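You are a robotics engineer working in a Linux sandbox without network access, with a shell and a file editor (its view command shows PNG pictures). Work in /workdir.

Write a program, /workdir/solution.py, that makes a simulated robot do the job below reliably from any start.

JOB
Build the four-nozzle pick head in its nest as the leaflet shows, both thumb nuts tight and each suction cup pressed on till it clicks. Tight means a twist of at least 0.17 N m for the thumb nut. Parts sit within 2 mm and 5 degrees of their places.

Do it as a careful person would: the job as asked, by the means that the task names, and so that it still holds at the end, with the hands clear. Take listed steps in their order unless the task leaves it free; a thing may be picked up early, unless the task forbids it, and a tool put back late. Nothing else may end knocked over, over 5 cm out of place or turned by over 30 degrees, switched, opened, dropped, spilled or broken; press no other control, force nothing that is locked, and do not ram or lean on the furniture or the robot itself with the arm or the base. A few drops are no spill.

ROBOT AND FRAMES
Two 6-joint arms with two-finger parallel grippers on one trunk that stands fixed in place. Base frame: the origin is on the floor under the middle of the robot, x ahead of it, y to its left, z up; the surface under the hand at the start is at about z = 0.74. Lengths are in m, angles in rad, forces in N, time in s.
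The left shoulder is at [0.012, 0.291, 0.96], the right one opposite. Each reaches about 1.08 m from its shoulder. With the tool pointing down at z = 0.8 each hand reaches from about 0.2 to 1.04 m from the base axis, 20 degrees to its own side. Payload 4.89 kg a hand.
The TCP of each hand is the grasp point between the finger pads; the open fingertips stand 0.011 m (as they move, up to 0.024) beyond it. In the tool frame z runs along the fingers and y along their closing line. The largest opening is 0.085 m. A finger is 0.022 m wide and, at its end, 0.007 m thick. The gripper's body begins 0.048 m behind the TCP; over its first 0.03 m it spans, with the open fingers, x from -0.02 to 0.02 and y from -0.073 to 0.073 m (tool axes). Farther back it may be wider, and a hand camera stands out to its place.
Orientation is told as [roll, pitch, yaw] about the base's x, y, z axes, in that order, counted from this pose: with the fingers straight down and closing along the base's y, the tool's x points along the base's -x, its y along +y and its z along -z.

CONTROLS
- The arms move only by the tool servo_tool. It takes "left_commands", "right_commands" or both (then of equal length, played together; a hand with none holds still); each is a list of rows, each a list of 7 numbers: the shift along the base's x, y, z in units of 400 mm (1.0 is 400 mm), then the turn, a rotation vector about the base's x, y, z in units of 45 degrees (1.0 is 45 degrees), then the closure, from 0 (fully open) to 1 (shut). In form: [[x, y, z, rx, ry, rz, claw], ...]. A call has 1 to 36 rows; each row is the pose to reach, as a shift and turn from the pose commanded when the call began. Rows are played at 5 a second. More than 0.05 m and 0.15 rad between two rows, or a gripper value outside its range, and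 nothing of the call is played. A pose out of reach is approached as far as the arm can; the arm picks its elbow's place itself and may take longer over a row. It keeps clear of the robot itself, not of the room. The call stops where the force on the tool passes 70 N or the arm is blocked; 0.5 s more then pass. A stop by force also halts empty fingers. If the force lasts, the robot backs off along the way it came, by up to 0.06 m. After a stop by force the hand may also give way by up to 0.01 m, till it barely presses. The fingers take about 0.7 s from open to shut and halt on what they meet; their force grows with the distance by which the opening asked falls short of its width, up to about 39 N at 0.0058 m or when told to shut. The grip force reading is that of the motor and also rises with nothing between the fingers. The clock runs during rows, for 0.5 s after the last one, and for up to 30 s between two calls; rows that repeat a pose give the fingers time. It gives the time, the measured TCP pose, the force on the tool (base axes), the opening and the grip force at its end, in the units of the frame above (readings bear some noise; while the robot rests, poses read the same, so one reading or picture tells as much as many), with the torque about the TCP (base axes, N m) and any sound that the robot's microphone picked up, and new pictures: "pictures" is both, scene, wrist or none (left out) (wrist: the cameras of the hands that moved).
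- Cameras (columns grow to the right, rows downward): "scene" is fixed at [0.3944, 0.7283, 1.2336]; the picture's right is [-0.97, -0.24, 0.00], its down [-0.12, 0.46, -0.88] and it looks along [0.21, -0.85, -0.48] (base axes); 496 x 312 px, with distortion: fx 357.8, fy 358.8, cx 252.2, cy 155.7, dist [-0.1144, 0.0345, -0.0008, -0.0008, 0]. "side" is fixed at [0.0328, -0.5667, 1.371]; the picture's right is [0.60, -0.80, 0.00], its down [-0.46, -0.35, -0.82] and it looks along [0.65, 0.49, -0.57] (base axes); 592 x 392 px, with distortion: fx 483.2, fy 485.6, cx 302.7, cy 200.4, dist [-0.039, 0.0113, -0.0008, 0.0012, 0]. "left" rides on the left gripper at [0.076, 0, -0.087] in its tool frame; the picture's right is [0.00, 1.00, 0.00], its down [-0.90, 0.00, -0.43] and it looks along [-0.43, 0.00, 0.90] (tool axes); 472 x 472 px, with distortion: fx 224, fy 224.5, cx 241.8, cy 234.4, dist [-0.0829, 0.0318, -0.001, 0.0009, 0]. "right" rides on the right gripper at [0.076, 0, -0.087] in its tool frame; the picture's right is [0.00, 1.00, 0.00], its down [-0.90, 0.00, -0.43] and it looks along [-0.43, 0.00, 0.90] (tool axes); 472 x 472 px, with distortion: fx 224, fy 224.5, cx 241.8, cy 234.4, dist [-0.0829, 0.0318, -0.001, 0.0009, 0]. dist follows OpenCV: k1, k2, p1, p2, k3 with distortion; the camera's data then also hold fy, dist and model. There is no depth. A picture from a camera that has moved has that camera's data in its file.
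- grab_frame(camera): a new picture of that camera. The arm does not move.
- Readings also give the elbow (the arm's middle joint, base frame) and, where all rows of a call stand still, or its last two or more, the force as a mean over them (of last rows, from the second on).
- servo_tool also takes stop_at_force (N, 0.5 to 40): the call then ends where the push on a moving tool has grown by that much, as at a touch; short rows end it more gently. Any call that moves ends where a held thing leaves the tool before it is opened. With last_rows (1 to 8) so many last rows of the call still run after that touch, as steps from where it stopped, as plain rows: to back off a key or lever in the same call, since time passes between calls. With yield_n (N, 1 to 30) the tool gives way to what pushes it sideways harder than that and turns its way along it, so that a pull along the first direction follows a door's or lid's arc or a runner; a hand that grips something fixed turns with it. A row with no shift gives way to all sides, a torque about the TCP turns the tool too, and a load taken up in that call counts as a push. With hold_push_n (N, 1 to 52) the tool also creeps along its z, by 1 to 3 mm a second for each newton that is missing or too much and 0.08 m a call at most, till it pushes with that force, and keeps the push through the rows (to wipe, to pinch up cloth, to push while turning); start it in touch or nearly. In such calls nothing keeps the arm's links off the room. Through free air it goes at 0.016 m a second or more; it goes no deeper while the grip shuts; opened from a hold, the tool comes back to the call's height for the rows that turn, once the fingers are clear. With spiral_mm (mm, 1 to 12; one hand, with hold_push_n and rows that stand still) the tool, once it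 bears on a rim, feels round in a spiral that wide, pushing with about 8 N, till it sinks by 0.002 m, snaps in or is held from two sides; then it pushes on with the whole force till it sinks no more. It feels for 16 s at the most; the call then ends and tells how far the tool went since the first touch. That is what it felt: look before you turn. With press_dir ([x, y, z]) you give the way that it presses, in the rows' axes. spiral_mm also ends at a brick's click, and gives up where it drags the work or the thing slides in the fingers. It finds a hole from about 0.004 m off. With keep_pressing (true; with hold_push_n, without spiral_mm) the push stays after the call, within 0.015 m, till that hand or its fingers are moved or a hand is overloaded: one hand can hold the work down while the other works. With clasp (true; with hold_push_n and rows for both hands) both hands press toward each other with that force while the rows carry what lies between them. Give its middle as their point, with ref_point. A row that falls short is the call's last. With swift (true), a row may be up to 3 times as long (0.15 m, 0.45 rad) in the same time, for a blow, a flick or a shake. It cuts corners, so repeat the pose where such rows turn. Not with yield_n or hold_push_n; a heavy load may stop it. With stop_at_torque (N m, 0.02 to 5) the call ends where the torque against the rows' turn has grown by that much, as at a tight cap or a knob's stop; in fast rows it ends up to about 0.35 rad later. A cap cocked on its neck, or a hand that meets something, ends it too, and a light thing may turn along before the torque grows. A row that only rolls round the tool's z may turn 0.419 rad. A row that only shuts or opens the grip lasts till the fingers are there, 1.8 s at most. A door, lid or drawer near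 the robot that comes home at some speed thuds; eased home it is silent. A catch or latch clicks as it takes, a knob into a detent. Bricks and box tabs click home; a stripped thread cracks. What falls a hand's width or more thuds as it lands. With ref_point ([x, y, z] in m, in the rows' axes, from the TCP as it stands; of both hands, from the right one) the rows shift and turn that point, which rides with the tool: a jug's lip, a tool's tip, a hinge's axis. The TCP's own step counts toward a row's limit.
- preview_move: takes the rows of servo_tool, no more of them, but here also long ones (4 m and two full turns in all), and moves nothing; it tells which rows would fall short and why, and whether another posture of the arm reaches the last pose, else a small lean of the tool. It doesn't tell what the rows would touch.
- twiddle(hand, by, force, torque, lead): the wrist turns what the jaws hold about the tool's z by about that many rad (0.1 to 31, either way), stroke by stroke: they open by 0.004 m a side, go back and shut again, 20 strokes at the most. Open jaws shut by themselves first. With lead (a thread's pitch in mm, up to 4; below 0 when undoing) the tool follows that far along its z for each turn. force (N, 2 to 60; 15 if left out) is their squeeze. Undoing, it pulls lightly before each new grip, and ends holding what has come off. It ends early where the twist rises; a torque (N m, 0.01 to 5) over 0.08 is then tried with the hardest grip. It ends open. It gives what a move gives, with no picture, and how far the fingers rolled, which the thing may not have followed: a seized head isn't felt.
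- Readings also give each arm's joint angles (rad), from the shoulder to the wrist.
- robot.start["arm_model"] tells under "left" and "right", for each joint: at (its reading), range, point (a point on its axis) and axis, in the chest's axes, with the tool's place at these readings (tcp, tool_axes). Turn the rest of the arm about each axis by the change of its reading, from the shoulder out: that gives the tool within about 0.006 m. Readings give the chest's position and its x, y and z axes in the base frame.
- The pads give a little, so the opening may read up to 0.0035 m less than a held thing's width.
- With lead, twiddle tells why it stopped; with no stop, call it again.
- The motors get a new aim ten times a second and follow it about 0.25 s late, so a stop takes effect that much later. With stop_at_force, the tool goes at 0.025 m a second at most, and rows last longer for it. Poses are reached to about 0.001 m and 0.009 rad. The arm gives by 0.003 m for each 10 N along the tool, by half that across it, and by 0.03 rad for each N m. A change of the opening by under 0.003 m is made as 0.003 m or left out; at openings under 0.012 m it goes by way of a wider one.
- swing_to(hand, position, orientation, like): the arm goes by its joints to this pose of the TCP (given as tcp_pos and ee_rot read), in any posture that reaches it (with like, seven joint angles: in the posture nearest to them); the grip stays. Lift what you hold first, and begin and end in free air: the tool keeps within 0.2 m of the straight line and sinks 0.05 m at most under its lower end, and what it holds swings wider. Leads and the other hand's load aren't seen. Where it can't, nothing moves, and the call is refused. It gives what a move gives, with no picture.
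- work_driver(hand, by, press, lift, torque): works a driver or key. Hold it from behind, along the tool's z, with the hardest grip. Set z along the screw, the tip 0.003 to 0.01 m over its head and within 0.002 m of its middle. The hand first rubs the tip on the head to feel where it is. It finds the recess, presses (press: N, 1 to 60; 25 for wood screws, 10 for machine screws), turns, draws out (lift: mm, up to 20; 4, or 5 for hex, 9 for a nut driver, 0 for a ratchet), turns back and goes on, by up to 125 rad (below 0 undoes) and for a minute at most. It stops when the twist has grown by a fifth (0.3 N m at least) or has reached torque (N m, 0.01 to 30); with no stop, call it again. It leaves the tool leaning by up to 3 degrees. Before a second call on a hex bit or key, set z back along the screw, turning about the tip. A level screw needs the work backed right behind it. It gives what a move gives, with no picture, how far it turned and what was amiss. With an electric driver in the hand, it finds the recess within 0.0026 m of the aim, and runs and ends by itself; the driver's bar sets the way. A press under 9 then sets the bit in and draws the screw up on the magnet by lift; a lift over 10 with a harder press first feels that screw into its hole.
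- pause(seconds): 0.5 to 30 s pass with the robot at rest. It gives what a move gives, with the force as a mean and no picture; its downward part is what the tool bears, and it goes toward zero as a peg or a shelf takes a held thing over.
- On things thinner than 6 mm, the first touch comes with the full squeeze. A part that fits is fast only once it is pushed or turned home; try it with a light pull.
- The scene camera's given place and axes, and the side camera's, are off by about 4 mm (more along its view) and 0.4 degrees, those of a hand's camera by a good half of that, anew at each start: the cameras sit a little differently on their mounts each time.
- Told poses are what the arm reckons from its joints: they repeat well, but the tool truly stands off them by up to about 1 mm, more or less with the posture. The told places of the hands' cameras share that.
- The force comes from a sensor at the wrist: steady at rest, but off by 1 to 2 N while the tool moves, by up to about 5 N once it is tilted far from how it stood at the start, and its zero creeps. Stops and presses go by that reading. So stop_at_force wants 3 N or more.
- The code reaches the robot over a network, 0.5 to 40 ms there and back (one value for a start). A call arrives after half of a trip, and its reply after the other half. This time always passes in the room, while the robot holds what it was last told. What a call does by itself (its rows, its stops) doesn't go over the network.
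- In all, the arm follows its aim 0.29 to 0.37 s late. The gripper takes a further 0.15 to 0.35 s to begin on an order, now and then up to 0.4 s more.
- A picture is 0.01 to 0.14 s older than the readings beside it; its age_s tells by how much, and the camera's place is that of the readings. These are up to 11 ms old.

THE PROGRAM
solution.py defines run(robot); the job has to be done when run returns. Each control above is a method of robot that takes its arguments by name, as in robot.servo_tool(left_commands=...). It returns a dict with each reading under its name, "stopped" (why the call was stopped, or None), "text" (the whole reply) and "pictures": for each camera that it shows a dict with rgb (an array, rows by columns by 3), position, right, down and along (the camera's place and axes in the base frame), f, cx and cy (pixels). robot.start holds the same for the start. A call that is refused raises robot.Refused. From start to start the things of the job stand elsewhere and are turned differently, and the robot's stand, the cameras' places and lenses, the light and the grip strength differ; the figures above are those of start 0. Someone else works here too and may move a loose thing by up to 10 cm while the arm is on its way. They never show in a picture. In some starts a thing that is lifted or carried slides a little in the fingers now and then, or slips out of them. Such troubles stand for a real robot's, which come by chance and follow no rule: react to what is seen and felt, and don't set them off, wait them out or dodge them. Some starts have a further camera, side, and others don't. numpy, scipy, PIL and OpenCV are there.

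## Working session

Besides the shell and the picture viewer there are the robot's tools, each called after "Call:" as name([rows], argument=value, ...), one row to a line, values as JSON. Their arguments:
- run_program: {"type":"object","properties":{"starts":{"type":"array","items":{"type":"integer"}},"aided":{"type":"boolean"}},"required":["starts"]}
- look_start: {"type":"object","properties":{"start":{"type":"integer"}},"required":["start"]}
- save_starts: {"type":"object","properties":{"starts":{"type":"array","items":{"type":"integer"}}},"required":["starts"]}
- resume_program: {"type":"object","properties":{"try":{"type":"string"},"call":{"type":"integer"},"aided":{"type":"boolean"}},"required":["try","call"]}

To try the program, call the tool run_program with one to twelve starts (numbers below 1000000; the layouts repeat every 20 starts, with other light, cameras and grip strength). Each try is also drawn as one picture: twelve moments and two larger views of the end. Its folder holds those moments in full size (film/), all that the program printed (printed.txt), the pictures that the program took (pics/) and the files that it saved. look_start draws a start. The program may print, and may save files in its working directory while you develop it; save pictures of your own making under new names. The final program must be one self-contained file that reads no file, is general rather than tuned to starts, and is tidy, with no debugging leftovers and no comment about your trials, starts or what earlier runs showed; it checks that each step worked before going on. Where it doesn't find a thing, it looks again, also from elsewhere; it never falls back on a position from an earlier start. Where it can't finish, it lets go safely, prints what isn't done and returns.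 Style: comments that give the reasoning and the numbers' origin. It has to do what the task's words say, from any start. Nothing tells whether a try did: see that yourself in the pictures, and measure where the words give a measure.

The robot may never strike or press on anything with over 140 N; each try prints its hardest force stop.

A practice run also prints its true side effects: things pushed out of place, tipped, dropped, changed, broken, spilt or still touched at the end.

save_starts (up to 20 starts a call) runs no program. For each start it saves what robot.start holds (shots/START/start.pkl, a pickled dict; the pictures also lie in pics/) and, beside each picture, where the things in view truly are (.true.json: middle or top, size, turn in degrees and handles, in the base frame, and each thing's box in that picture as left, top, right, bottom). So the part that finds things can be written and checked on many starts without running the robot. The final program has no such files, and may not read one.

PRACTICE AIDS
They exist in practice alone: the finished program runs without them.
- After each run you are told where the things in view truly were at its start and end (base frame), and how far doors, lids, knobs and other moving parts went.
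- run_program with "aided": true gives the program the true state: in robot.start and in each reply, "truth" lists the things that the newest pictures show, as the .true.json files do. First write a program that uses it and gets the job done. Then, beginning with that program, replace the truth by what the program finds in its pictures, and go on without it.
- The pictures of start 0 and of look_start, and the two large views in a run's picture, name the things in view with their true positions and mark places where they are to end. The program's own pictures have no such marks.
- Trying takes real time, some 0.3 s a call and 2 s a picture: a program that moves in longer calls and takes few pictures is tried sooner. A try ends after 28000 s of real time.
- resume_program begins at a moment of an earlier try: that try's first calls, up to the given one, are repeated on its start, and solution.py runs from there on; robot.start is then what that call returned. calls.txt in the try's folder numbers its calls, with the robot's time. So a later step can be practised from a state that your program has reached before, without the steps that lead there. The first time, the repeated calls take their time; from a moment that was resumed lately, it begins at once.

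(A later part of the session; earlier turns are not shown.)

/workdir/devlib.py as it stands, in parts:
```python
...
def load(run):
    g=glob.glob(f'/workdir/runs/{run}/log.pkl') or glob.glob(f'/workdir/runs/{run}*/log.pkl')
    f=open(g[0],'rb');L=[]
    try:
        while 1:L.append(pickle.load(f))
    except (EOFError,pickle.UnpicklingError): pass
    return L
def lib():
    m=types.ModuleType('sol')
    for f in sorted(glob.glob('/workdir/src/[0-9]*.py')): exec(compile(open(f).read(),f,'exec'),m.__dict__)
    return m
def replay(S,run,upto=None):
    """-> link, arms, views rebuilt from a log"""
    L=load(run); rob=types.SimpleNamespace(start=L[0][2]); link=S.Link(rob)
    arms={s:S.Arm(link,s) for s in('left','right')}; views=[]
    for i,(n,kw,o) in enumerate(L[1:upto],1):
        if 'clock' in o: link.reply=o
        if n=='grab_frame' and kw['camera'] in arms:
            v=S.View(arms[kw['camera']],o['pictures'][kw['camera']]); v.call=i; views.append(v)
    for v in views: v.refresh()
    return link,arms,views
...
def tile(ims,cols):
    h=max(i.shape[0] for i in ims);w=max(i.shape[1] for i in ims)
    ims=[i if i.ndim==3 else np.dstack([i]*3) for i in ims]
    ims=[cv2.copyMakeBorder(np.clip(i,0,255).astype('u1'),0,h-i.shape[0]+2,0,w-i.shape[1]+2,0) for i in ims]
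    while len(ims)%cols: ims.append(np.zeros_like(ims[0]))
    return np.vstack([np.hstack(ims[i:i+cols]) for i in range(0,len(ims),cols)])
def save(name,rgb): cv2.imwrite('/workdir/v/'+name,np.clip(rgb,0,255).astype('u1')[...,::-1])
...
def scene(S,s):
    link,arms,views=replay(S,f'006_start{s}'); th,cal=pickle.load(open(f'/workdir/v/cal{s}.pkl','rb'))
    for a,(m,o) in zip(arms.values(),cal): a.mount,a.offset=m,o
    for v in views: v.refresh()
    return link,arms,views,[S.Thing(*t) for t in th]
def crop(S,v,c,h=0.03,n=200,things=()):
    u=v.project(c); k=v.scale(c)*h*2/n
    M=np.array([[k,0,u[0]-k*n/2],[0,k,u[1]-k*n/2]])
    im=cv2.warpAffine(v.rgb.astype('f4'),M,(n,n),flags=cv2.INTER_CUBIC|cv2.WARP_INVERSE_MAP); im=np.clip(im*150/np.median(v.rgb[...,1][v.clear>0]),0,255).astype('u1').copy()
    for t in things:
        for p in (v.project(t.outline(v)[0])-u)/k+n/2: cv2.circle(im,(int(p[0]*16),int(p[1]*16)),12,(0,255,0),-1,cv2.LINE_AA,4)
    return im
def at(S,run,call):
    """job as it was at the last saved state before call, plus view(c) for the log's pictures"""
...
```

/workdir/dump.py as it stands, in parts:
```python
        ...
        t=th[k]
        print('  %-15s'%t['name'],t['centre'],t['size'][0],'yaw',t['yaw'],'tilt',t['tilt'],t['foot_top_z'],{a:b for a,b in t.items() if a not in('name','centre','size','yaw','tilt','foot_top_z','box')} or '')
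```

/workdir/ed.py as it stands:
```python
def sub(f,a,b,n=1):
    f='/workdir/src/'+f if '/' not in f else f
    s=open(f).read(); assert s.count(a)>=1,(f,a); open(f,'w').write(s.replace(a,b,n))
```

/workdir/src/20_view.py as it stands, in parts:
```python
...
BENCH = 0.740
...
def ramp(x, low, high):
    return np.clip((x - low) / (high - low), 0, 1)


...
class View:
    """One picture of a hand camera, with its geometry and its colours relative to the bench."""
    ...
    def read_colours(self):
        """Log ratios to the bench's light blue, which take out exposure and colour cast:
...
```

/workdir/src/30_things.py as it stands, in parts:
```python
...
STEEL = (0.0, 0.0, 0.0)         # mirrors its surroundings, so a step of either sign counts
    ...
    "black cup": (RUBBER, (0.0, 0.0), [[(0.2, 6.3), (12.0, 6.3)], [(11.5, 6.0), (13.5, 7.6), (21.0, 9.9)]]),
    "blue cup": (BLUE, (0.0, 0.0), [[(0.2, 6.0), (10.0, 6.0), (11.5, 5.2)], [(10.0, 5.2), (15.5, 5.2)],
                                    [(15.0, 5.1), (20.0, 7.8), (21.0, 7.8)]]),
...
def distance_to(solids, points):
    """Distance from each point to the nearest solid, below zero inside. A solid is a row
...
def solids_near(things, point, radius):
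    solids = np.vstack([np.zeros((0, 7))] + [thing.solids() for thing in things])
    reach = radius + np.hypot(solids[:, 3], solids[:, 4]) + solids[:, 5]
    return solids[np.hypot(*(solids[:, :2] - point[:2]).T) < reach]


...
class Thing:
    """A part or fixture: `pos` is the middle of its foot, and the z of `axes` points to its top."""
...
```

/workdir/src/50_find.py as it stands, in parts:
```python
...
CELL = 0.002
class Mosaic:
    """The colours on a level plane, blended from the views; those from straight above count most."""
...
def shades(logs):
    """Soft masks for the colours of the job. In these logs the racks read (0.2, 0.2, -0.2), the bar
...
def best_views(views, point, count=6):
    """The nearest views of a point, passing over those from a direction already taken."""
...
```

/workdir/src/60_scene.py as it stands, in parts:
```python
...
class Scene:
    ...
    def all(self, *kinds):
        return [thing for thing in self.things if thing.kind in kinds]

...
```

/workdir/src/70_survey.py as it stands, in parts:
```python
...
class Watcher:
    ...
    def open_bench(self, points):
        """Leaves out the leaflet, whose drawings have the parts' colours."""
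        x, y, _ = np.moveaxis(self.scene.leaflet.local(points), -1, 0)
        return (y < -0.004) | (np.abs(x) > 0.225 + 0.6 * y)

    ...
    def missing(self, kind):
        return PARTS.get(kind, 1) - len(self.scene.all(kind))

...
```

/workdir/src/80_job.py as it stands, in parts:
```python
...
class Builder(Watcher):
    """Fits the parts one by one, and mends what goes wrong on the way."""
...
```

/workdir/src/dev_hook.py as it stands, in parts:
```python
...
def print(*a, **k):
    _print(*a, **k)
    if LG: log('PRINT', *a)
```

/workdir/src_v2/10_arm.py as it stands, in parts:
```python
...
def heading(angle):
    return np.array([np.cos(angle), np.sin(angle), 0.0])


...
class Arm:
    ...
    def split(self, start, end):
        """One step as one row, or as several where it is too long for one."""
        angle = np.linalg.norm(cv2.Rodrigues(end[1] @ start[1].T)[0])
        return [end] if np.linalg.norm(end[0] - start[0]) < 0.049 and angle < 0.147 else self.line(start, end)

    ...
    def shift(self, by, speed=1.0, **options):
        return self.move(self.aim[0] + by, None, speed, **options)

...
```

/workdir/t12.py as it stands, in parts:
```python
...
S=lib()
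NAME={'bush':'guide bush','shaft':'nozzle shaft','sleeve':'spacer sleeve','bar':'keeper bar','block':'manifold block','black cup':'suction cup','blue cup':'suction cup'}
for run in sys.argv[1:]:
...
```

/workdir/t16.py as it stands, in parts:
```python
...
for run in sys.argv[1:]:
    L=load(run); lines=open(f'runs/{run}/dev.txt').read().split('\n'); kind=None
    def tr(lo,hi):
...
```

```bash
cd /workdir && cat > t20.py <<'E'
# drop data set from run 015: crops with truth
from devlib import *
import re,sys
S=lib(); NAME={'shaft':'nozzle shaft','bar':'bar','block':'block','blue cup':'cup','nut':'nut'}
def drops(run):
    out=[]
    for l in open(f'runs/{run}/dev.txt'):
        m=re.match(r'#\d+ \d+s DROP (.*?) (\d+) \[(.*?)\] (\d+) (\d+)',l)
        if m: out.append((m[1],np.array(list(map(float,m[3].split()))),int(m[4]),int(m[5])))
    return out
def truths(L,lo,hi):
    d={}
    for c in range(lo,min(hi+1,len(L))):
        t=L[c][2].get('truth')
        if L[c][0]=='grab_frame' and isinstance(t,list):
            for x in t: d[(x['name'],tuple(np.round(x['centre'],2)))]=x
    return list(d.values())
if __name__=='__main__':
  for s in (41,44,47,52,56,57,58,65):
    run=f'015_start{s}'; L=load(run)
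    for kind,place,lo,hi in drops(run):
        before=truths(L,0,lo-1); after=truths(L,lo,hi)
        new=[x for x in after if all(np.linalg.norm(np.subtract(x['centre'],y['centre']))>0.003 for y in before if y['name']==x['name'])]
        print(s,kind,lo,hi,place[:2],' | '.join('%s %s y%d t%d z%s d%.0f'%(x['name'].split()[-1],x['centre'],x['yaw'],x['tilt'],x['foot_top_z'],1000*np.hypot(*(np.array(x['centre'])-place)[:2])) for x in new))
E
python3 t20.py
```

```text
41 shaft 55 63 [0.614 0.168] shaft [0.649, 0.179, 0.748] y88 t90 z[0.739, 0.756] d37
41 shaft 69 77 [0.612 0.121] shaft [0.611, 0.091, 0.758] y170 t91 z[0.748, 0.767] d30
41 shaft 83 91 [0.605 0.028] shaft [0.605, 0.027, 0.783] y-82 t0 z[0.75, 0.816] d1
41 shaft 97 105 [0.625 0.196] shaft [0.612, 0.088, 0.758] y170 t90 z[0.748, 0.767] d109 | shaft [0.615, 0.155, 0.756] y-6 t80 z[0.742, 0.77] d42
41 nut 111 119 [0.605 0.117] shaft [0.608, 0.088, 0.758] y169 t90 z[0.747, 0.768] d29
41 blue cup 125 133 [0.605 0.027] cup [0.494, 0.004, 0.751] y53 t0 z[0.74, 0.761] d113
41 bar 139 147 [0.584 0.062] sleeve [0.514, 0.132, 0.757] y-120 t0 z[0.74, 0.774] d99 | bar [0.554, 0.099, 0.744] y87 t180 z[0.74, 0.748] d48
41 block 153 161 [0.605 0.04 ] block [0.524, 0.033, 0.765] y95 t90 z[0.748, 0.782] d81 | shaft [0.451, 0.051, 0.748] y169 t90 z[0.738, 0.757] d154 | bar [0.551, 0.098, 0.744] y85 t180 z[0.74, 0.748] d79 | cup [0.595, 0.047, 0.761] y-146 t63 z[0.745, 0.776] d12 | cup [0.489, 0.003, 0.751] y62 t0 z[0.74, 0.761] d122
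44 shaft 55 63 [0.615 0.11 ] shaft [0.613, 0.064, 0.758] y158 t99 z[0.744, 0.772] d46
44 shaft 69 77 [0.605 0.003] shaft [0.612, -0.054, 0.758] y-169 t90 z[0.747, 0.768] d57
44 shaft 83 91 [0.625 0.146] shaft [0.626, 0.109, 0.761] y3 t93 z[0.75, 0.771] d37
44 shaft 97 105 [0.612 0.038] shaft [0.606, 0.028, 0.76] y-115 t90 z[0.751, 0.769] d12 | bush [0.596, 0.016, 0.763] y-73 t0 z[0.75, 0.776] d27
44 nut 113 121 [ 0.694 -0.152] 
44 blue cup 127 135 [ 0.653 -0.153] cup [0.629, -0.133, 0.747] y89 t86 z[0.735, 0.759] d31
44 bar 142 150 [0.441 0.149] bar [0.429, 0.161, 0.752] y100 t5 z[0.74, 0.764] d17
44 block 156 164 [ 0.605 -0.01 ] block [0.689, -0.018, 0.757] y85 t90 z[0.74, 0.774] d84 | shaft [0.647, 0.044, 0.748] y174 t90 z[0.737, 0.758] d68 | shaft [0.599, -0.044, 0.757] y161 t90 z[0.747, 0.768] d35
47 shaft 55 63 [0.622 0.214] shaft [0.732, 0.166, 0.748] y89 t90 z[0.74, 0.755] d120
47 shaft 69 77 [0.63  0.224] shaft [0.672, 0.214, 0.755] y-58 t112 z[0.733, 0.776] d43
47 shaft 83 91 [0.605 0.027] shaft [0.6, -0.005, 0.758] y169 t90 z[0.748, 0.767] d32
47 shaft 97 105 [0.623 0.174] shaft [0.63, 0.149, 0.761] y176 t93 z[0.75, 0.772] d26
47 nut 111 119 [0.604 0.116] 
47 blue cup 127 135 [ 0.536 -0.162] cup [0.525, -0.166, 0.747] y114 t87 z[0.735, 0.759] d12
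47 bar 142 150 [0.492 0.101] bush [0.554, 0.128, 0.748] y-12 t90 z[0.738, 0.758] d68 | bar [0.484, 0.105, 0.744] y48 t0 z[0.74, 0.748] d9
47 block 156 164 [0.673 0.05 ] block [0.685, 0.052, 0.777] y-112 t0 z[0.74, 0.814] d12
52 shaft 55 63 [0.727 0.092] shaft [0.611, 0.041, 0.748] y-141 t90 z[0.739, 0.757] d127
52 shaft 69 77 [0.707 0.136] shaft [0.71, 0.08, 0.754] y44 t72 z[0.734, 0.773] d56
52 shaft 83 91 [0.689 0.171] shaft [0.731, 0.154, 0.748] y166 t90 z[0.737, 0.758] d45
52 shaft 97 105 [0.726 0.043] shaft [0.692, -0.014, 0.747] y55 t90 z[0.738, 0.756] d66 | cup [0.682, -0.024, 0.751] y24 t0 z[0.74, 0.761] d80
52 nut 113 122 [0.743 0.044] 
52 blue cup 128 136 [ 0.754 -0.264] cup [0.754, -0.283, 0.76] y-160 t0 z[0.75, 0.771] d19
52 bar 142 150 [0.58  0.016] bar [0.582, 0.016, 0.744] y151 t0 z[0.74, 0.748] d2
52 block 156 164 [ 0.834 -0.025] block [0.837, -0.026, 0.777] y-83 t0 z[0.74, 0.814] d3
56 shaft 55 63 [0.781 0.185] 
56 shaft 69 77 [0.766 0.01 ] shaft [0.763, -0.063, 0.758] y-12 t90 z[0.747, 0.768] d73
56 shaft 83 91 [0.781 0.101] 
56 shaft 97 105 [ 0.764 -0.078] shaft [0.744, -0.061, 0.758] y-180 t90 z[0.747, 0.768] d26 | shaft [0.769, -0.143, 0.76] y-59 t79 z[0.744, 0.776] d65
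56 nut 114 122 [ 0.846 -0.151] 
56 blue cup 128 136 [ 0.795 -0.302] cup [0.8, -0.288, 0.757] y0 t86 z[0.745, 0.769] d15
56 bar 142 150 [ 0.636 -0.087] bar [0.648, -0.104, 0.744] y124 t0 z[0.74, 0.748] d21
56 block 156 164 [ 0.762 -0.107] block [0.747, -0.123, 0.794] y-99 t23 z[0.749, 0.838] d22 | shaft [0.766, -0.16, 0.757] y4 t96 z[0.745, 0.769] d53
57 shaft 55 63 [0.711 0.099] shaft [0.691, 0.153, 0.757] y88 t95 z[0.744, 0.77] d58
57 shaft 69 77 [0.715 0.102] shaft [0.715, 0.059, 0.758] y0 t90 z[0.748, 0.767] d43
57 shaft 83 91 [0.728 0.178] shaft [0.734, 0.155, 0.764] y148 t99 z[0.748, 0.779] d24 | shaft [0.687, 0.153, 0.757] y102 t89 z[0.748, 0.766] d48
57 shaft 97 105 [0.716 0.106] shaft [0.808, 0.115, 0.748] y18 t90 z[0.738, 0.757] d92 | shaft [0.73, 0.153, 0.764] y135 t99 z[0.749, 0.778] d49
57 nut 111 119 [0.743 0.03 ] 
57 blue cup 125 133 [0.705 0.033] cup [0.632, -0.015, 0.747] y-149 t86 z[0.735, 0.759] d87
57 bar 139 147 [0.616 0.275] bar [0.603, 0.307, 0.744] y-73 t0 z[0.74, 0.748] d35
58 shaft 55 63 [0.664 0.062] shaft [0.594, -0.023, 0.749] y-142 t82 z[0.735, 0.763] d110
58 shaft 69 77 [0.688 0.063] shaft [0.699, 0.013, 0.747] y-161 t90 z[0.738, 0.757] d51
58 shaft 83 91 [0.696 0.096] shaft [0.701, 0.047, 0.751] y168 t78 z[0.734, 0.767] d49 | shaft [0.697, 0.008, 0.747] y14 t90 z[0.738, 0.756] d88
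58 shaft 97 105 [ 0.684 -0.001] shaft [0.719, -0.05, 0.748] y43 t90 z[0.739, 0.756] d60
58 blue cup 116 124 [ 0.688 -0.073] cup [0.732, -0.138, 0.75] y161 t180 z[0.74, 0.761] d78
58 bar 130 138 [ 0.536 -0.031] bar [0.519, -0.039, 0.759] y85 t10 z[0.74, 0.777] d19
58 block 144 152 [ 0.655 -0.01 ] block [0.68, -0.005, 0.792] y101 t44 z[0.749, 0.835] d25 | cup [0.659, -0.089, 0.761] y-105 t62 z[0.743, 0.778] d79
65 shaft 55 64 [ 0.701 -0.014] shaft [0.806, -0.049, 0.748] y169 t90 z[0.74, 0.755] d111
65 shaft 70 78 [ 0.705 -0.047] bush [0.696, -0.09, 0.763] y132 t0 z[0.75, 0.776] d44 | shaft [0.715, -0.083, 0.758] y-154 t86 z[0.748, 0.769] d37
65 shaft 84 92 [ 0.705 -0.073] shaft [0.512, -0.183, 0.748] y108 t90 z[0.739, 0.756] d222 | shaft [0.709, -0.083, 0.757] y-157 t90 z[0.748, 0.767] d11
65 shaft 98 106 [ 0.703 -0.074] shaft [0.71, -0.06, 0.758] y-149 t88 z[0.747, 0.769] d16 | shaft [0.706, -0.081, 0.757] y-154 t90 z[0.749, 0.766] d8
65 nut 115 123 [ 0.77  -0.114] 
65 blue cup 129 137 [ 0.705 -0.175] cup [0.732, -0.188, 0.747] y-111 t87 z[0.737, 0.757] d30
65 bar 143 151 [ 0.622 -0.19 ] bar [0.591, -0.185, 0.744] y-101 t0 z[0.74, 0.748] d31 | cup [0.607, -0.259, 0.747] y69 t86 z[0.737, 0.758] d71
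65 block 157 165 [ 0.802 -0.1  ] block [0.799, -0.099, 0.777] y83 t0 z[0.74, 0.814] d3 | shaft [0.771, -0.043, 0.747] y-159 t90 z[0.738, 0.756] d65
```

```bash
cd /workdir && cat > t21.py <<'E'
# cache the drop cases: v/drops.pkl rows (start, kind, place, lo, hi, truth of dropped, all truths after)
from t20 import *
rows=[]
for s in (41,44,47,52,56,57,58,65):
    run=f'015_start{s}'; L=load(run); prev=0
    for kind,place,lo,hi in drops(run):
        before=truths(L,0,lo-1); after=truths(L,lo,hi)
        new=[x for x in after if kind.split()[-1] in x['name'].split()[-1] and all(np.linalg.norm(np.subtract(x['centre'],y['centre']))>0.003 for y in before if y['name']==x['name'])]
        rows.append((s,kind,place,lo,hi,new,after))
pickle.dump(rows,open('v/drops.pkl','wb'))
ims=[]
for s in (41,44,47,52,56,57,58,65):
    for r in rows:
        if r[0]==s and r[1]=='shaft':
            job,views,L=at(S,f'015_start{s}',r[3]); vs=views(r[3],r[4])
            for x in r[5][-1:]:
                p=np.array(x['centre']); v=S.best_views(vs,p)
                if v:
                    im=crop(S,v[0],p,0.06,230); cv2.putText(im,'%d %d'%(s,r[3]),(4,14),0,0.45,(255,255,0),1); ims.append(im)
            del L
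save('a.png',tile(ims,6))
E
python3 t21.py
```

```text
(no output)
```

View /workdir/v/a.png

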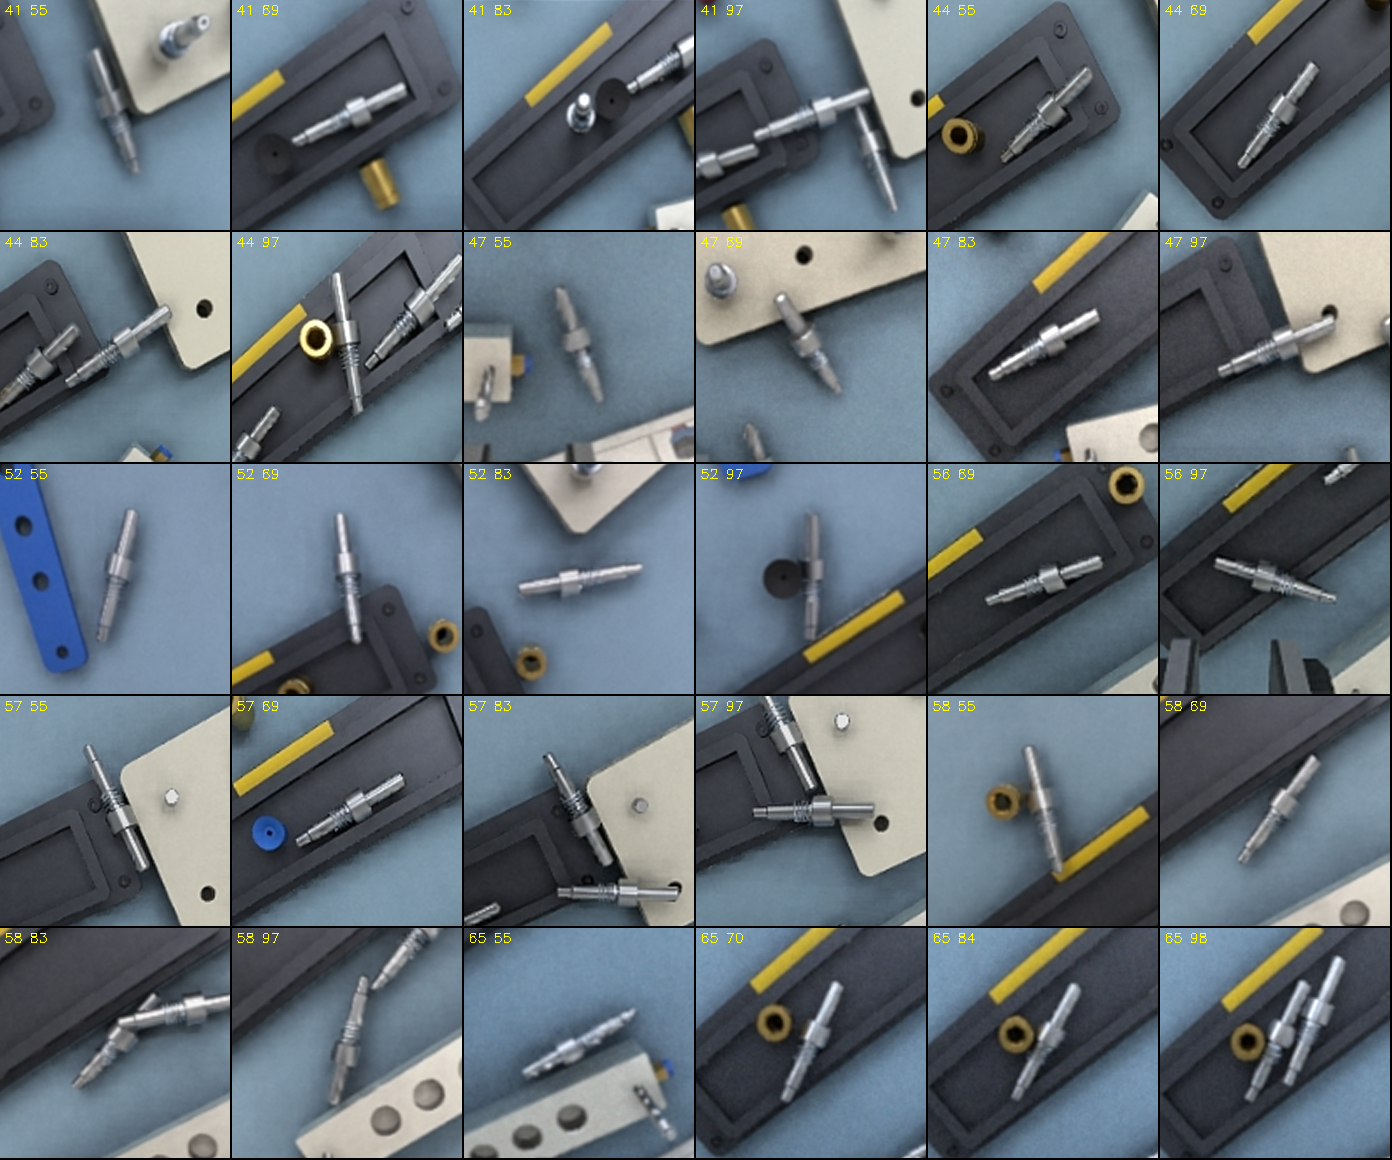

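```bash
cd /workdir && mkdir -p cases && cat >> devlib.py <<'E'
def save_case(name,job,views,**extra):
    d=dict(things=[dict(t.__dict__,views=[]) for t in job.scene.things],leaflet=job.scene.leaflet.__dict__,strange=job.scene.strange,area=job.area,
           arms=[{k:v for k,v in a.__dict__.items() if k!='link'} for a in job.arms],start={k:v for k,v in job.link.robot.start.items() if k not in('pictures','truth')},
           views=[dict({k:x for k,x in v.__dict__.items() if k not in('arm','logs')},clear=v.clear.astype('u1')) for v in views],extra=extra)
    pickle.dump(d,open(f'/workdir/cases/{name}.pkl','wb'))
def case(S,name):
    st=pickle.load(open(f'/workdir/cases/{name}.pkl','rb')); S.log=lambda *a:None
    job=S.Builder(types.SimpleNamespace(start=st['start']))
    for a,x in zip(job.arms,st['arms']): a.__dict__.update(x)
    def mk(x):
        t=S.Thing(x['kind'],x['pos']); t.__dict__.update(x); return t
    job.area=st['area']; job.scene.things=[mk(x) for x in st['things']]; job.scene.leaflet=mk(st['leaflet']); job.scene.strange=st['strange']
    vs=[]
    for x in st['views']:
        v=S.View.__new__(S.View); v.__dict__.update(x); v.clear=v.clear.astype('f4'); v.read_colours(); vs.append(v)
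    return job,vs,st['extra']
def cases(pat): return sorted(os.path.basename(f)[:-4] for f in glob.glob(f'/workdir/cases/{pat}.pkl'))
E
cat > t22.py <<'E'
from t20 import *
rows=pickle.load(open('v/drops.pkl','rb'))
for s,kind,place,lo,hi,new,after in rows:
    job,views,L=at(S,f'015_start{s}',hi+1); vs=views(lo,hi)
    save_case('%s_%d_%03d'%(kind.replace(' ',''),s,lo),job,vs,kind=kind,place=place,new=new,after=after); del L
E
python3 t22.py; ls cases | wc -l; du -sh cases; python3 - <<'E'
from devlib import *
S=lib()
for n in cases('*_41_*'):
    job,vs,x=case(S,n); print(n,len(vs),{k:job.missing(k) for k in list(S.PARTS)+['bar','block'] if job.missing(k)})
E
```

```text
62
214M	cases
bar_41_139 4 {'shaft': 4, 'nut': 1, 'blue cup': 1, 'bar': 1}
block_41_153 4 {'shaft': 4, 'nut': 1, 'blue cup': 1, 'bar': 1}
bluecup_41_125 4 {'shaft': 4, 'nut': 1, 'blue cup': 1}
nut_41_111 4 {'shaft': 4, 'nut': 1}
shaft_41_055 4 {'shaft': 1}
shaft_41_069 4 {'shaft': 2}
shaft_41_083 4 {'shaft': 3}
shaft_41_097 4 {'shaft': 4}
```

```bash
cd /workdir && cat > t23.py <<'E'
from devlib import *
import time,sys
S=lib(); globals().update({k:getattr(S,k) for k in dir(S) if not k.startswith('__')})
def streaks(mosaic, free):
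    logs, grey = mosaic.logs * [0.7, 1.5, 1.5], shades(mosaic.logs)[STEEL] * free
    x, y = np.meshgrid(*[np.arange(-0.046, 0.0461, CELL, np.float32)] * 2, indexing="ij")
    angles, scores = np.arange(20) * np.pi / 20, []
    for angle in angles:
        aside = heading(angle + np.pi / 2) * 0.008 / CELL
        steps = [np.linalg.norm(logs - ndimage.shift(logs, side * aside, order=1), axis=-1) for side in (1, -1)]
        along, across = np.abs(x * np.cos(angle) + y * np.sin(angle)), np.abs(y * np.cos(angle) - x * np.sin(angle))
        line, beyond = (across < 0.002) & (along < 0.032), (across < 0.002) & (along > 0.036) & (along < 0.046)
        kernel = line / line.sum() - 0.4 * beyond / beyond.sum()
        scores.append(cv2.filter2D((np.tanh(np.minimum(*steps) / 0.25) * grey).astype(np.float32), -1, kernel.astype(np.float32)))
    best = np.max(scores, 0)
    peaks = (best == ndimage.maximum_filter(best, 9)) & (best > 0.15)
    order = np.argsort(-best[peaks])[:8]
    return list(zip(mosaic.points[peaks][order], angles[np.argmax(scores, 0)[peaks]][order], best[peaks][order])), best
ims=[]
for n in cases('shaft_*'):
    job,vs,x=case(S,n); p=x['place']; sc=job.scene
    t=time.process_time()
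    mosaic=Mosaic(vs,BENCH+0.014,p[:2]-.15,p[:2]+.15,sharp=6)
    known=[t for t in sc.things if t.round]
    free=job.open_bench(mosaic.points)&mosaic.seen&(distance_to(solids_near(known,mosaic.points[0,0],2.0),mosaic.points*[1,1,0])>0.001)
    c,best=streaks(mosaic,free)
    tr=[np.array(y['centre']) for y in x['after'] if 'shaft' in y['name'] and y['tilt']>30 and np.abs(np.array(y['centre'])[:2]-p[:2]).max()<.15]
    print(n,len(tr),' '.join(('%.2f'%s)+('*%.0f'%(1000*min(np.linalg.norm((q-y)[:2]) for y in tr)) if any(np.linalg.norm((q-y)[:2])<.012 for y in tr) else '') for q,a,s in c),'%.1fs'%(time.process_time()-t))
E
python3 t23.py
```

```text
shaft_41_055 1 0.67*11 0.64 0.61 0.61 0.59 0.59 0.57 0.57 0.2s
shaft_41_069 2 0.94*2 0.70 0.69*5 0.69 0.62 0.61 0.61 0.61 0.2s
shaft_41_083 1 0.93*3 0.78 0.74 0.65 0.64 0.61 0.60 0.59 0.2s
shaft_41_097 3 0.89*2 0.80*1 0.73*3 0.71 0.71 0.68 0.67 0.65 0.2s
shaft_44_055 1 0.79*3 0.68 0.64 0.63 0.62 0.62 0.62 0.60 0.2s
shaft_44_069 2 0.90*1 0.76*2 0.76 0.74 0.73 0.73 0.71 0.66 0.2s
shaft_44_083 2 0.82*3 0.72 0.69*1 0.68 0.64 0.63 0.62 0.62 0.2s
shaft_44_097 4 0.89*3 0.79*1 0.75*4 0.72 0.69 0.66 0.63*2 0.62 0.2s
shaft_47_055 1 0.81*3 0.62 0.59 0.58 0.58 0.57 0.57 0.56 0.2s
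shaft_47_069 2 0.79*3 0.66*0 0.61 0.61 0.60 0.59 0.59 0.57 0.2s
shaft_47_083 2 0.90*2 0.76 0.69 0.66 0.65 0.64 0.64 0.63 0.2s
shaft_47_097 3 0.79*4 0.70*1 0.65*1 0.65 0.63 0.59 0.57 0.56 0.2s
shaft_52_055 1 0.71 0.68 0.68*2 0.67 0.67 0.66 0.63 0.62 0.2s
shaft_52_069 2 0.86*1 0.71*11 0.67 0.66 0.65 0.64 0.64 0.63 0.2s
shaft_52_083 3 0.80*2 0.80*3 0.74*11 0.64 0.63 0.61 0.60 0.59 0.2s
shaft_52_097 4 0.82*1 0.77 0.76*1 0.71 0.68*1 0.66 0.64*9 0.62 0.2s
shaft_56_055 0 0.62 0.59 0.57 0.52 0.52 0.51 0.51 0.47 0.2s
shaft_56_069 1 0.89*1 0.61 0.59 0.59 0.59 0.58 0.58 0.57 0.2s
shaft_56_083 0 0.70 0.61 0.60 0.60 0.60 0.58 0.58 0.57 0.2s
shaft_56_097 2 0.90*2 0.86*4 0.68 0.68 0.68 0.65 0.65 0.64 0.2s
shaft_57_055 1 0.72 0.65 0.65 0.65 0.63 0.62 0.59 0.58 0.3s
shaft_57_069 2 0.88*1 0.74 0.67 0.65 0.64 0.64*10 0.64 0.62 0.2s
shaft_57_083 3 0.74*3 0.70*5 0.67 0.66 0.63 0.62 0.61*1 0.61 0.2s
shaft_57_097 4 0.78*1 0.70*11 0.69 0.69 0.68*4 0.65 0.65 0.63 0.2s
shaft_58_055 1 0.81*2 0.65 0.62 0.59 0.59 0.59 0.59 0.57 0.2s
shaft_58_069 2 0.84*2 0.71*4 0.65 0.63 0.61 0.61 0.61 0.61 0.2s
shaft_58_083 3 0.85*3 0.77*7 0.69*6 0.67 0.65 0.64 0.64 0.59 0.2s
shaft_58_097 4 0.82*2 0.78 0.76 0.70*6 0.70 0.70 0.67*9 0.66 0.2s
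shaft_65_055 1 0.79*1 0.76 0.72 0.70 0.69*9 0.64 0.63 0.63 0.2s
shaft_65_070 2 0.82 0.81*0 0.80*1 0.78 0.73 0.71 0.65 0.64 0.2s
shaft_65_084 2 0.82 0.80 0.79 0.77*1 0.76 0.71 0.64*2 0.64 0.2s
shaft_65_098 3 0.82 0.81 0.78 0.78 0.76*1 0.71 0.71 0.70*2 0.2s
```

```bash
cd /workdir && python3 - <<'E'
from ed import sub
sub('t23.py','steps = [np.linalg.norm(logs - ndimage.shift(logs, side * aside, order=1), axis=-1) for side in (1, -1)]','a, b = (logs - ndimage.shift(logs, side * aside, order=1) for side in (1, -1))')
sub('t23.py','np.tanh(np.minimum(*steps) / 0.25) * grey','np.tanh(np.sqrt(np.maximum(np.sum(a * b, -1), 0)) / 0.25) * grey')
sub('t23.py','shades(mosaic.logs)[STEEL] * free','shades(mosaic.logs)[STEEL] * free * ramp(mosaic.logs[...,0],-0.85,-0.55)')
sub('t23.py',"    tr=[","    ims.append(np.hstack([np.clip(128+mosaic.logs[...,0]*100,0,255),best*255]))\n    tr=[")
E
echo "save('a.png',tile(ims,4))" >> t23.py; python3 t23.py
```

```text
shaft_41_055 1 0.67*11 0.64 0.61 0.61 0.59 0.59 0.57 0.57 0.2s
shaft_41_069 2 0.94*2 0.70 0.69*5 0.69 0.62 0.61 0.61 0.61 0.2s
shaft_41_083 1 0.93*3 0.78 0.74 0.65 0.64 0.61 0.60 0.59 0.2s
shaft_41_097 3 0.89*2 0.80*1 0.73*3 0.71 0.71 0.68 0.67 0.65 0.2s
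shaft_44_055 1 0.79*3 0.68 0.64 0.63 0.62 0.62 0.62 0.60 0.2s
shaft_44_069 2 0.90*1 0.76*2 0.76 0.74 0.73 0.73 0.71 0.66 0.2s
shaft_44_083 2 0.82*3 0.72 0.69*1 0.68 0.64 0.63 0.62 0.62 0.2s
shaft_44_097 4 0.89*3 0.79*1 0.75*4 0.72 0.69 0.66 0.63*2 0.62 0.2s
shaft_47_055 1 0.81*3 0.62 0.59 0.58 0.58 0.57 0.57 0.56 0.2s
shaft_47_069 2 0.79*3 0.66*0 0.61 0.61 0.60 0.59 0.59 0.57 0.2s
shaft_47_083 2 0.90*2 0.76 0.69 0.66 0.65 0.64 0.64 0.63 0.2s
shaft_47_097 3 0.79*4 0.70*1 0.65*1 0.65 0.63 0.59 0.57 0.56 0.2s
shaft_52_055 1 0.71 0.68 0.68*2 0.67 0.67 0.66 0.63 0.62 0.2s
shaft_52_069 2 0.86*1 0.71*11 0.67 0.66 0.65 0.64 0.64 0.63 0.2s
shaft_52_083 3 0.80*2 0.80*3 0.74*11 0.64 0.63 0.61 0.60 0.59 0.2s
shaft_52_097 4 0.82*1 0.77 0.76*1 0.71 0.68*1 0.66 0.64*9 0.62 0.2s
shaft_56_055 0 0.62 0.59 0.57 0.52 0.52 0.51 0.51 0.47 0.2s
shaft_56_069 1 0.89*1 0.61 0.59 0.59 0.59 0.58 0.58 0.57 0.2s
shaft_56_083 0 0.70 0.61 0.60 0.60 0.60 0.58 0.58 0.57 0.2s
shaft_56_097 2 0.90*2 0.86*4 0.68 0.68 0.68 0.65 0.65 0.64 0.2s
shaft_57_055 1 0.72 0.65 0.65 0.65 0.63 0.62 0.59 0.58 0.2s
shaft_57_069 2 0.88*1 0.74 0.67 0.65 0.64 0.64*10 0.64 0.62 0.2s
shaft_57_083 3 0.74*3 0.70*5 0.67 0.66 0.63 0.62 0.61*1 0.61 0.2s
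shaft_57_097 4 0.78*1 0.70*11 0.69 0.69 0.68*4 0.65 0.65 0.63 0.2s
shaft_58_055 1 0.81*2 0.65 0.62 0.59 0.59 0.59 0.59 0.57 0.2s
shaft_58_069 2 0.84*2 0.71*4 0.65 0.63 0.61 0.61 0.61 0.61 0.2s
shaft_58_083 3 0.85*3 0.77*7 0.69*6 0.67 0.65 0.64 0.64 0.59 0.2s
shaft_58_097 4 0.82*2 0.78 0.76 0.70*6 0.70 0.70 0.67*9 0.66 0.3s
shaft_65_055 1 0.79*1 0.76 0.72 0.70 0.69*9 0.64 0.63 0.63 0.3s
shaft_65_070 2 0.82 0.81*0 0.80*1 0.78 0.73 0.71 0.65 0.64 0.3s
shaft_65_084 2 0.82 0.80 0.79 0.77*1 0.76 0.71 0.64*2 0.64 0.2s
shaft_65_098 3 0.82 0.81 0.78 0.78 0.76*1 0.71 0.71 0.70*2 0.2sTraceback (most recent call last):
  File "<stdin>", line 2, in <module>
  File "/workdir/ed.py", line 3, in sub
    s=open(f).read(); assert s.count(a)>=1,(f,a); open(f,'w').write(s.replace(a,b,n))
      ~~~~^^^
FileNotFoundError: [Errno 2] No such file or directory: '/workdir/src/t23.py'
Traceback (most recent call last):
  File "/workdir/t23.py", line 29, in <module>
    save('a.png',tile(ims,4))
                 ~~~~^^^^^^^
  File "/workdir/devlib.py", line 29, in tile
    h=max(i.shape[0] for i in ims);w=max(i.shape[1] for i in ims)
ValueError: max() iterable argument is empty
```

```bash
cd /workdir && cp -r src src_v3 && cat ed.py && python3 - <<'E'
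from ed import sub
sub('../t23.py','steps = [np.linalg.norm(logs - ndimage.shift(logs, side * aside, order=1), axis=-1) for side in (1, -1)]','a, b = (logs - ndimage.shift(logs, side * aside, order=1) for side in (1, -1))')
sub('../t23.py','np.tanh(np.minimum(*steps) / 0.25) * grey','np.tanh(np.sqrt(np.maximum(np.sum(a * b, -1), 0)) / 0.25) * grey')
sub('../t23.py','shades(mosaic.logs)[STEEL] * free','shades(mosaic.logs)[STEEL] * free * ramp(mosaic.logs[...,0],-0.85,-0.55)')
sub('../t23.py',"    tr=[","    ims.append(np.hstack([np.clip(128+mosaic.logs[...,0]*100,0,255),best*255]))\n    tr=[")
E
python3 t23.py
```

```text
def sub(f,a,b,n=1):
    f='/workdir/src/'+f if '/' not in f else f
    s=open(f).read(); assert s.count(a)>=1,(f,a); open(f,'w').write(s.replace(a,b,n))
shaft_41_055 1 0.67*11 0.64 0.61 0.61 0.59 0.59 0.57 0.57 0.2s
shaft_41_069 2 0.94*2 0.70 0.69*5 0.69 0.62 0.61 0.61 0.61 0.2s
shaft_41_083 1 0.93*3 0.78 0.74 0.65 0.64 0.61 0.60 0.59 0.2s
shaft_41_097 3 0.89*2 0.80*1 0.73*3 0.71 0.71 0.68 0.67 0.65 0.2s
shaft_44_055 1 0.79*3 0.68 0.64 0.63 0.62 0.62 0.62 0.60 0.2s
shaft_44_069 2 0.90*1 0.76*2 0.76 0.74 0.73 0.73 0.71 0.66 0.2s
shaft_44_083 2 0.82*3 0.72 0.69*1 0.68 0.64 0.63 0.62 0.62 0.2s
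shaft_44_097 4 0.89*3 0.79*1 0.75*4 0.72 0.69 0.66 0.63*2 0.62 0.2s
shaft_47_055 1 0.81*3 0.62 0.59 0.58 0.58 0.57 0.57 0.56 0.2s
shaft_47_069 2 0.79*3 0.66*0 0.61 0.61 0.60 0.59 0.59 0.57 0.2s
shaft_47_083 2 0.90*2 0.76 0.69 0.66 0.65 0.64 0.64 0.63 0.2s
shaft_47_097 3 0.79*4 0.70*1 0.65*1 0.65 0.63 0.59 0.57 0.56 0.2s
shaft_52_055 1 0.71 0.68 0.68*2 0.67 0.67 0.66 0.63 0.62 0.2s
shaft_52_069 2 0.86*1 0.71*11 0.67 0.66 0.65 0.64 0.64 0.63 0.2s
shaft_52_083 3 0.80*2 0.80*3 0.74*11 0.64 0.63 0.61 0.60 0.59 0.2s
shaft_52_097 4 0.82*1 0.77 0.76*1 0.71 0.68*1 0.66 0.64*9 0.62 0.2s
shaft_56_055 0 0.62 0.59 0.57 0.52 0.52 0.51 0.51 0.47 0.2s
shaft_56_069 1 0.89*1 0.61 0.59 0.59 0.59 0.58 0.58 0.57 0.2s
shaft_56_083 0 0.70 0.61 0.60 0.60 0.60 0.58 0.58 0.57 0.2s
shaft_56_097 2 0.90*2 0.86*4 0.68 0.68 0.68 0.65 0.65 0.64 0.2s
shaft_57_055 1 0.72 0.65 0.65 0.65 0.63 0.62 0.59 0.58 0.2s
shaft_57_069 2 0.88*1 0.74 0.67 0.65 0.64 0.64*10 0.64 0.62 0.2s
shaft_57_083 3 0.74*3 0.70*5 0.67 0.66 0.63 0.62 0.61*1 0.61 0.2s
shaft_57_097 4 0.78*1 0.70*11 0.69 0.69 0.68*4 0.65 0.65 0.63 0.2s
shaft_58_055 1 0.81*2 0.65 0.62 0.59 0.59 0.59 0.59 0.57 0.2s
shaft_58_069 2 0.84*2 0.71*4 0.65 0.63 0.61 0.61 0.61 0.61 0.2s
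shaft_58_083 3 0.85*3 0.77*7 0.69*6 0.67 0.65 0.64 0.64 0.59 0.2s
shaft_58_097 4 0.82*2 0.78 0.76 0.70*6 0.70 0.70 0.67*9 0.66 0.2s
shaft_65_055 1 0.79*1 0.76 0.72 0.70 0.69*9 0.64 0.63 0.63 0.2s
shaft_65_070 2 0.82 0.81*0 0.80*1 0.78 0.73 0.71 0.65 0.64 0.2s
shaft_65_084 2 0.82 0.80 0.79 0.77*1 0.76 0.71 0.64*2 0.64 0.2s
shaft_65_098 3 0.82 0.81 0.78 0.78 0.76*1 0.71 0.71 0.70*2 0.2sTraceback (most recent call last):
  File "<stdin>", line 2, in <module>
  File "/workdir/ed.py", line 3, in sub
    s=open(f).read(); assert s.count(a)>=1,(f,a); open(f,'w').write(s.replace(a,b,n))
      ~~~~^^^
FileNotFoundError: [Errno 2] No such file or directory: '../t23.py'
Traceback (most recent call last):
  File "/workdir/t23.py", line 29, in <module>
    save('a.png',tile(ims,4))
                 ~~~~^^^^^^^
  File "/workdir/devlib.py", line 29, in tile
    h=max(i.shape[0] for i in ims);w=max(i.shape[1] for i in ims)
ValueError: max() iterable argument is empty
```

View /workdir/v/a.png

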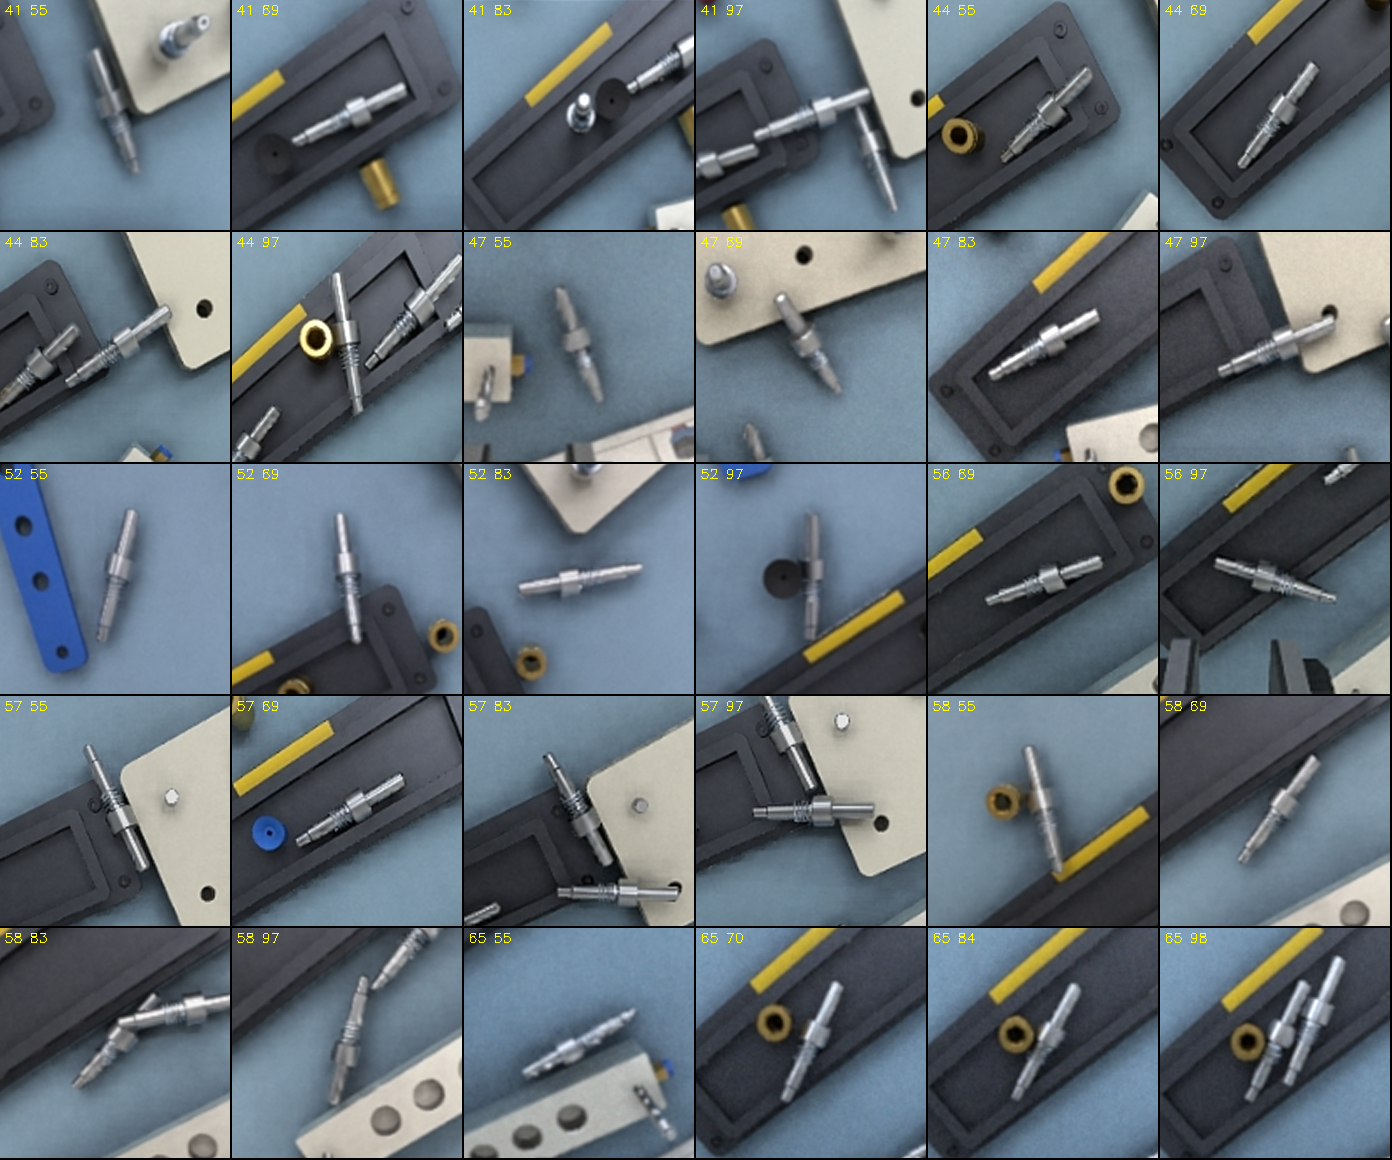

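```bash
cd /workdir && python3 - <<'E'
from ed import sub
sub('./t23.py','steps = [np.linalg.norm(logs - ndimage.shift(logs, side * aside, order=1), axis=-1) for side in (1, -1)]','a, b = (logs - ndimage.shift(logs, side * aside, order=1) for side in (1, -1))')
sub('./t23.py','np.tanh(np.minimum(*steps) / 0.25) * grey','np.tanh(np.sqrt(np.maximum(np.sum(a * b, -1), 0)) / 0.25) * grey')
sub('./t23.py','shades(mosaic.logs)[STEEL] * free','shades(mosaic.logs)[STEEL] * free * ramp(mosaic.logs[...,0],-0.85,-0.55)')
sub('./t23.py',"    tr=[","    ims.append(np.hstack([np.clip(128+mosaic.logs[...,0]*100,0,255),best*255]))\n    tr=[")
E
python3 t23.py
```

```text
shaft_41_055 1 0.68 0.67 0.67 0.60 0.57 0.54*5 0.54 0.53*9 0.2s
shaft_41_069 2 0.98*1 0.68 0.67 0.67*1 0.65 0.64 0.56 0.55 0.2s
shaft_41_083 1 0.94*3 0.67 0.63 0.58 0.58 0.58 0.55 0.55 0.2s
shaft_41_097 3 0.96*2 0.88*1 0.73*6 0.67 0.65 0.65 0.59 0.59 0.2s
shaft_44_055 1 0.92*3 0.65 0.62 0.62 0.61 0.59 0.59 0.57 0.2s
shaft_44_069 2 0.97*1 0.88*2 0.71 0.67 0.66 0.62 0.61 0.61 0.2s
shaft_44_083 2 0.91*4 0.74*3 0.66 0.65 0.61 0.58 0.57 0.54 0.2s
shaft_44_097 4 0.98*4 0.90*4 0.83*4 0.75*2 0.65 0.64 0.63 0.63 0.2s
shaft_47_055 1 0.83*3 0.58 0.58 0.57 0.54 0.50 0.48 0.47 0.3s
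shaft_47_069 2 0.81*3 0.64*0 0.57 0.51 0.49 0.46 0.46 0.45 0.3s
shaft_47_083 2 1.00*2 0.72 0.71 0.67 0.60*1 0.60 0.57 0.56 0.3s
shaft_47_097 3 0.83*4 0.77*5 0.73 0.64*1 0.62 0.62 0.62 0.57 0.2s
shaft_52_055 1 0.76*2 0.63 0.63 0.56 0.52 0.50 0.49 0.45 0.2s
shaft_52_069 2 0.89*1 0.75*5 0.64 0.60 0.58 0.56 0.56 0.55 0.2s
shaft_52_083 3 0.84*1 0.83*2 0.70*3 0.61 0.59 0.59 0.58 0.58 0.2s
shaft_52_097 4 0.87*1 0.82*1 0.76*2 0.61 0.60 0.58 0.57*3 0.55 0.2s
shaft_56_055 0 0.60 0.58 0.53 0.53 0.50 0.49 0.49 0.45 0.2s
shaft_56_069 1 0.98*1 0.62 0.61 0.58 0.58 0.54 0.53 0.53 0.3s
shaft_56_083 0 0.64 0.59 0.57 0.57 0.55 0.52 0.52 0.52 0.2s
shaft_56_097 2 0.99*2 0.93*4 0.70 0.64 0.64 0.64 0.63 0.59 0.2s
shaft_57_055 1 0.65 0.62 0.59 0.55 0.55 0.54 0.54 0.51 0.2s
shaft_57_069 2 0.98*2 0.68 0.66 0.62 0.54 0.54 0.53*1 0.49 0.2s
shaft_57_083 3 0.78*3 0.68*2 0.67 0.66 0.62 0.61 0.58 0.57 0.2s
shaft_57_097 4 0.93*1 0.72*1 0.68 0.66*1 0.64 0.64 0.63 0.60 0.2s
shaft_58_055 1 0.80*4 0.69 0.64 0.64 0.63 0.56 0.53 0.52 0.2s
shaft_58_069 2 0.83*2 0.83*6 0.66 0.63 0.61 0.59 0.59 0.51 0.2s
shaft_58_083 3 0.91*1 0.84*6 0.78*4 0.69 0.63 0.61 0.55 0.52 0.2s
shaft_58_097 4 0.88*1 0.82*9 0.79*6 0.78 0.78 0.72*3 0.71 0.67 0.2s
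shaft_65_055 1 0.83*1 0.59 0.56 0.56 0.53 0.51 0.50 0.50 0.2s
shaft_65_070 2 0.97*0 0.84*1 0.77 0.62 0.61 0.55 0.54 0.54 0.2s
shaft_65_084 2 0.82*2 0.75*2 0.75 0.74 0.74 0.58 0.56 0.56 0.2s
shaft_65_098 3 0.92*1 0.82*3 0.74 0.74 0.72 0.67*1 0.62 0.55 0.2s
```

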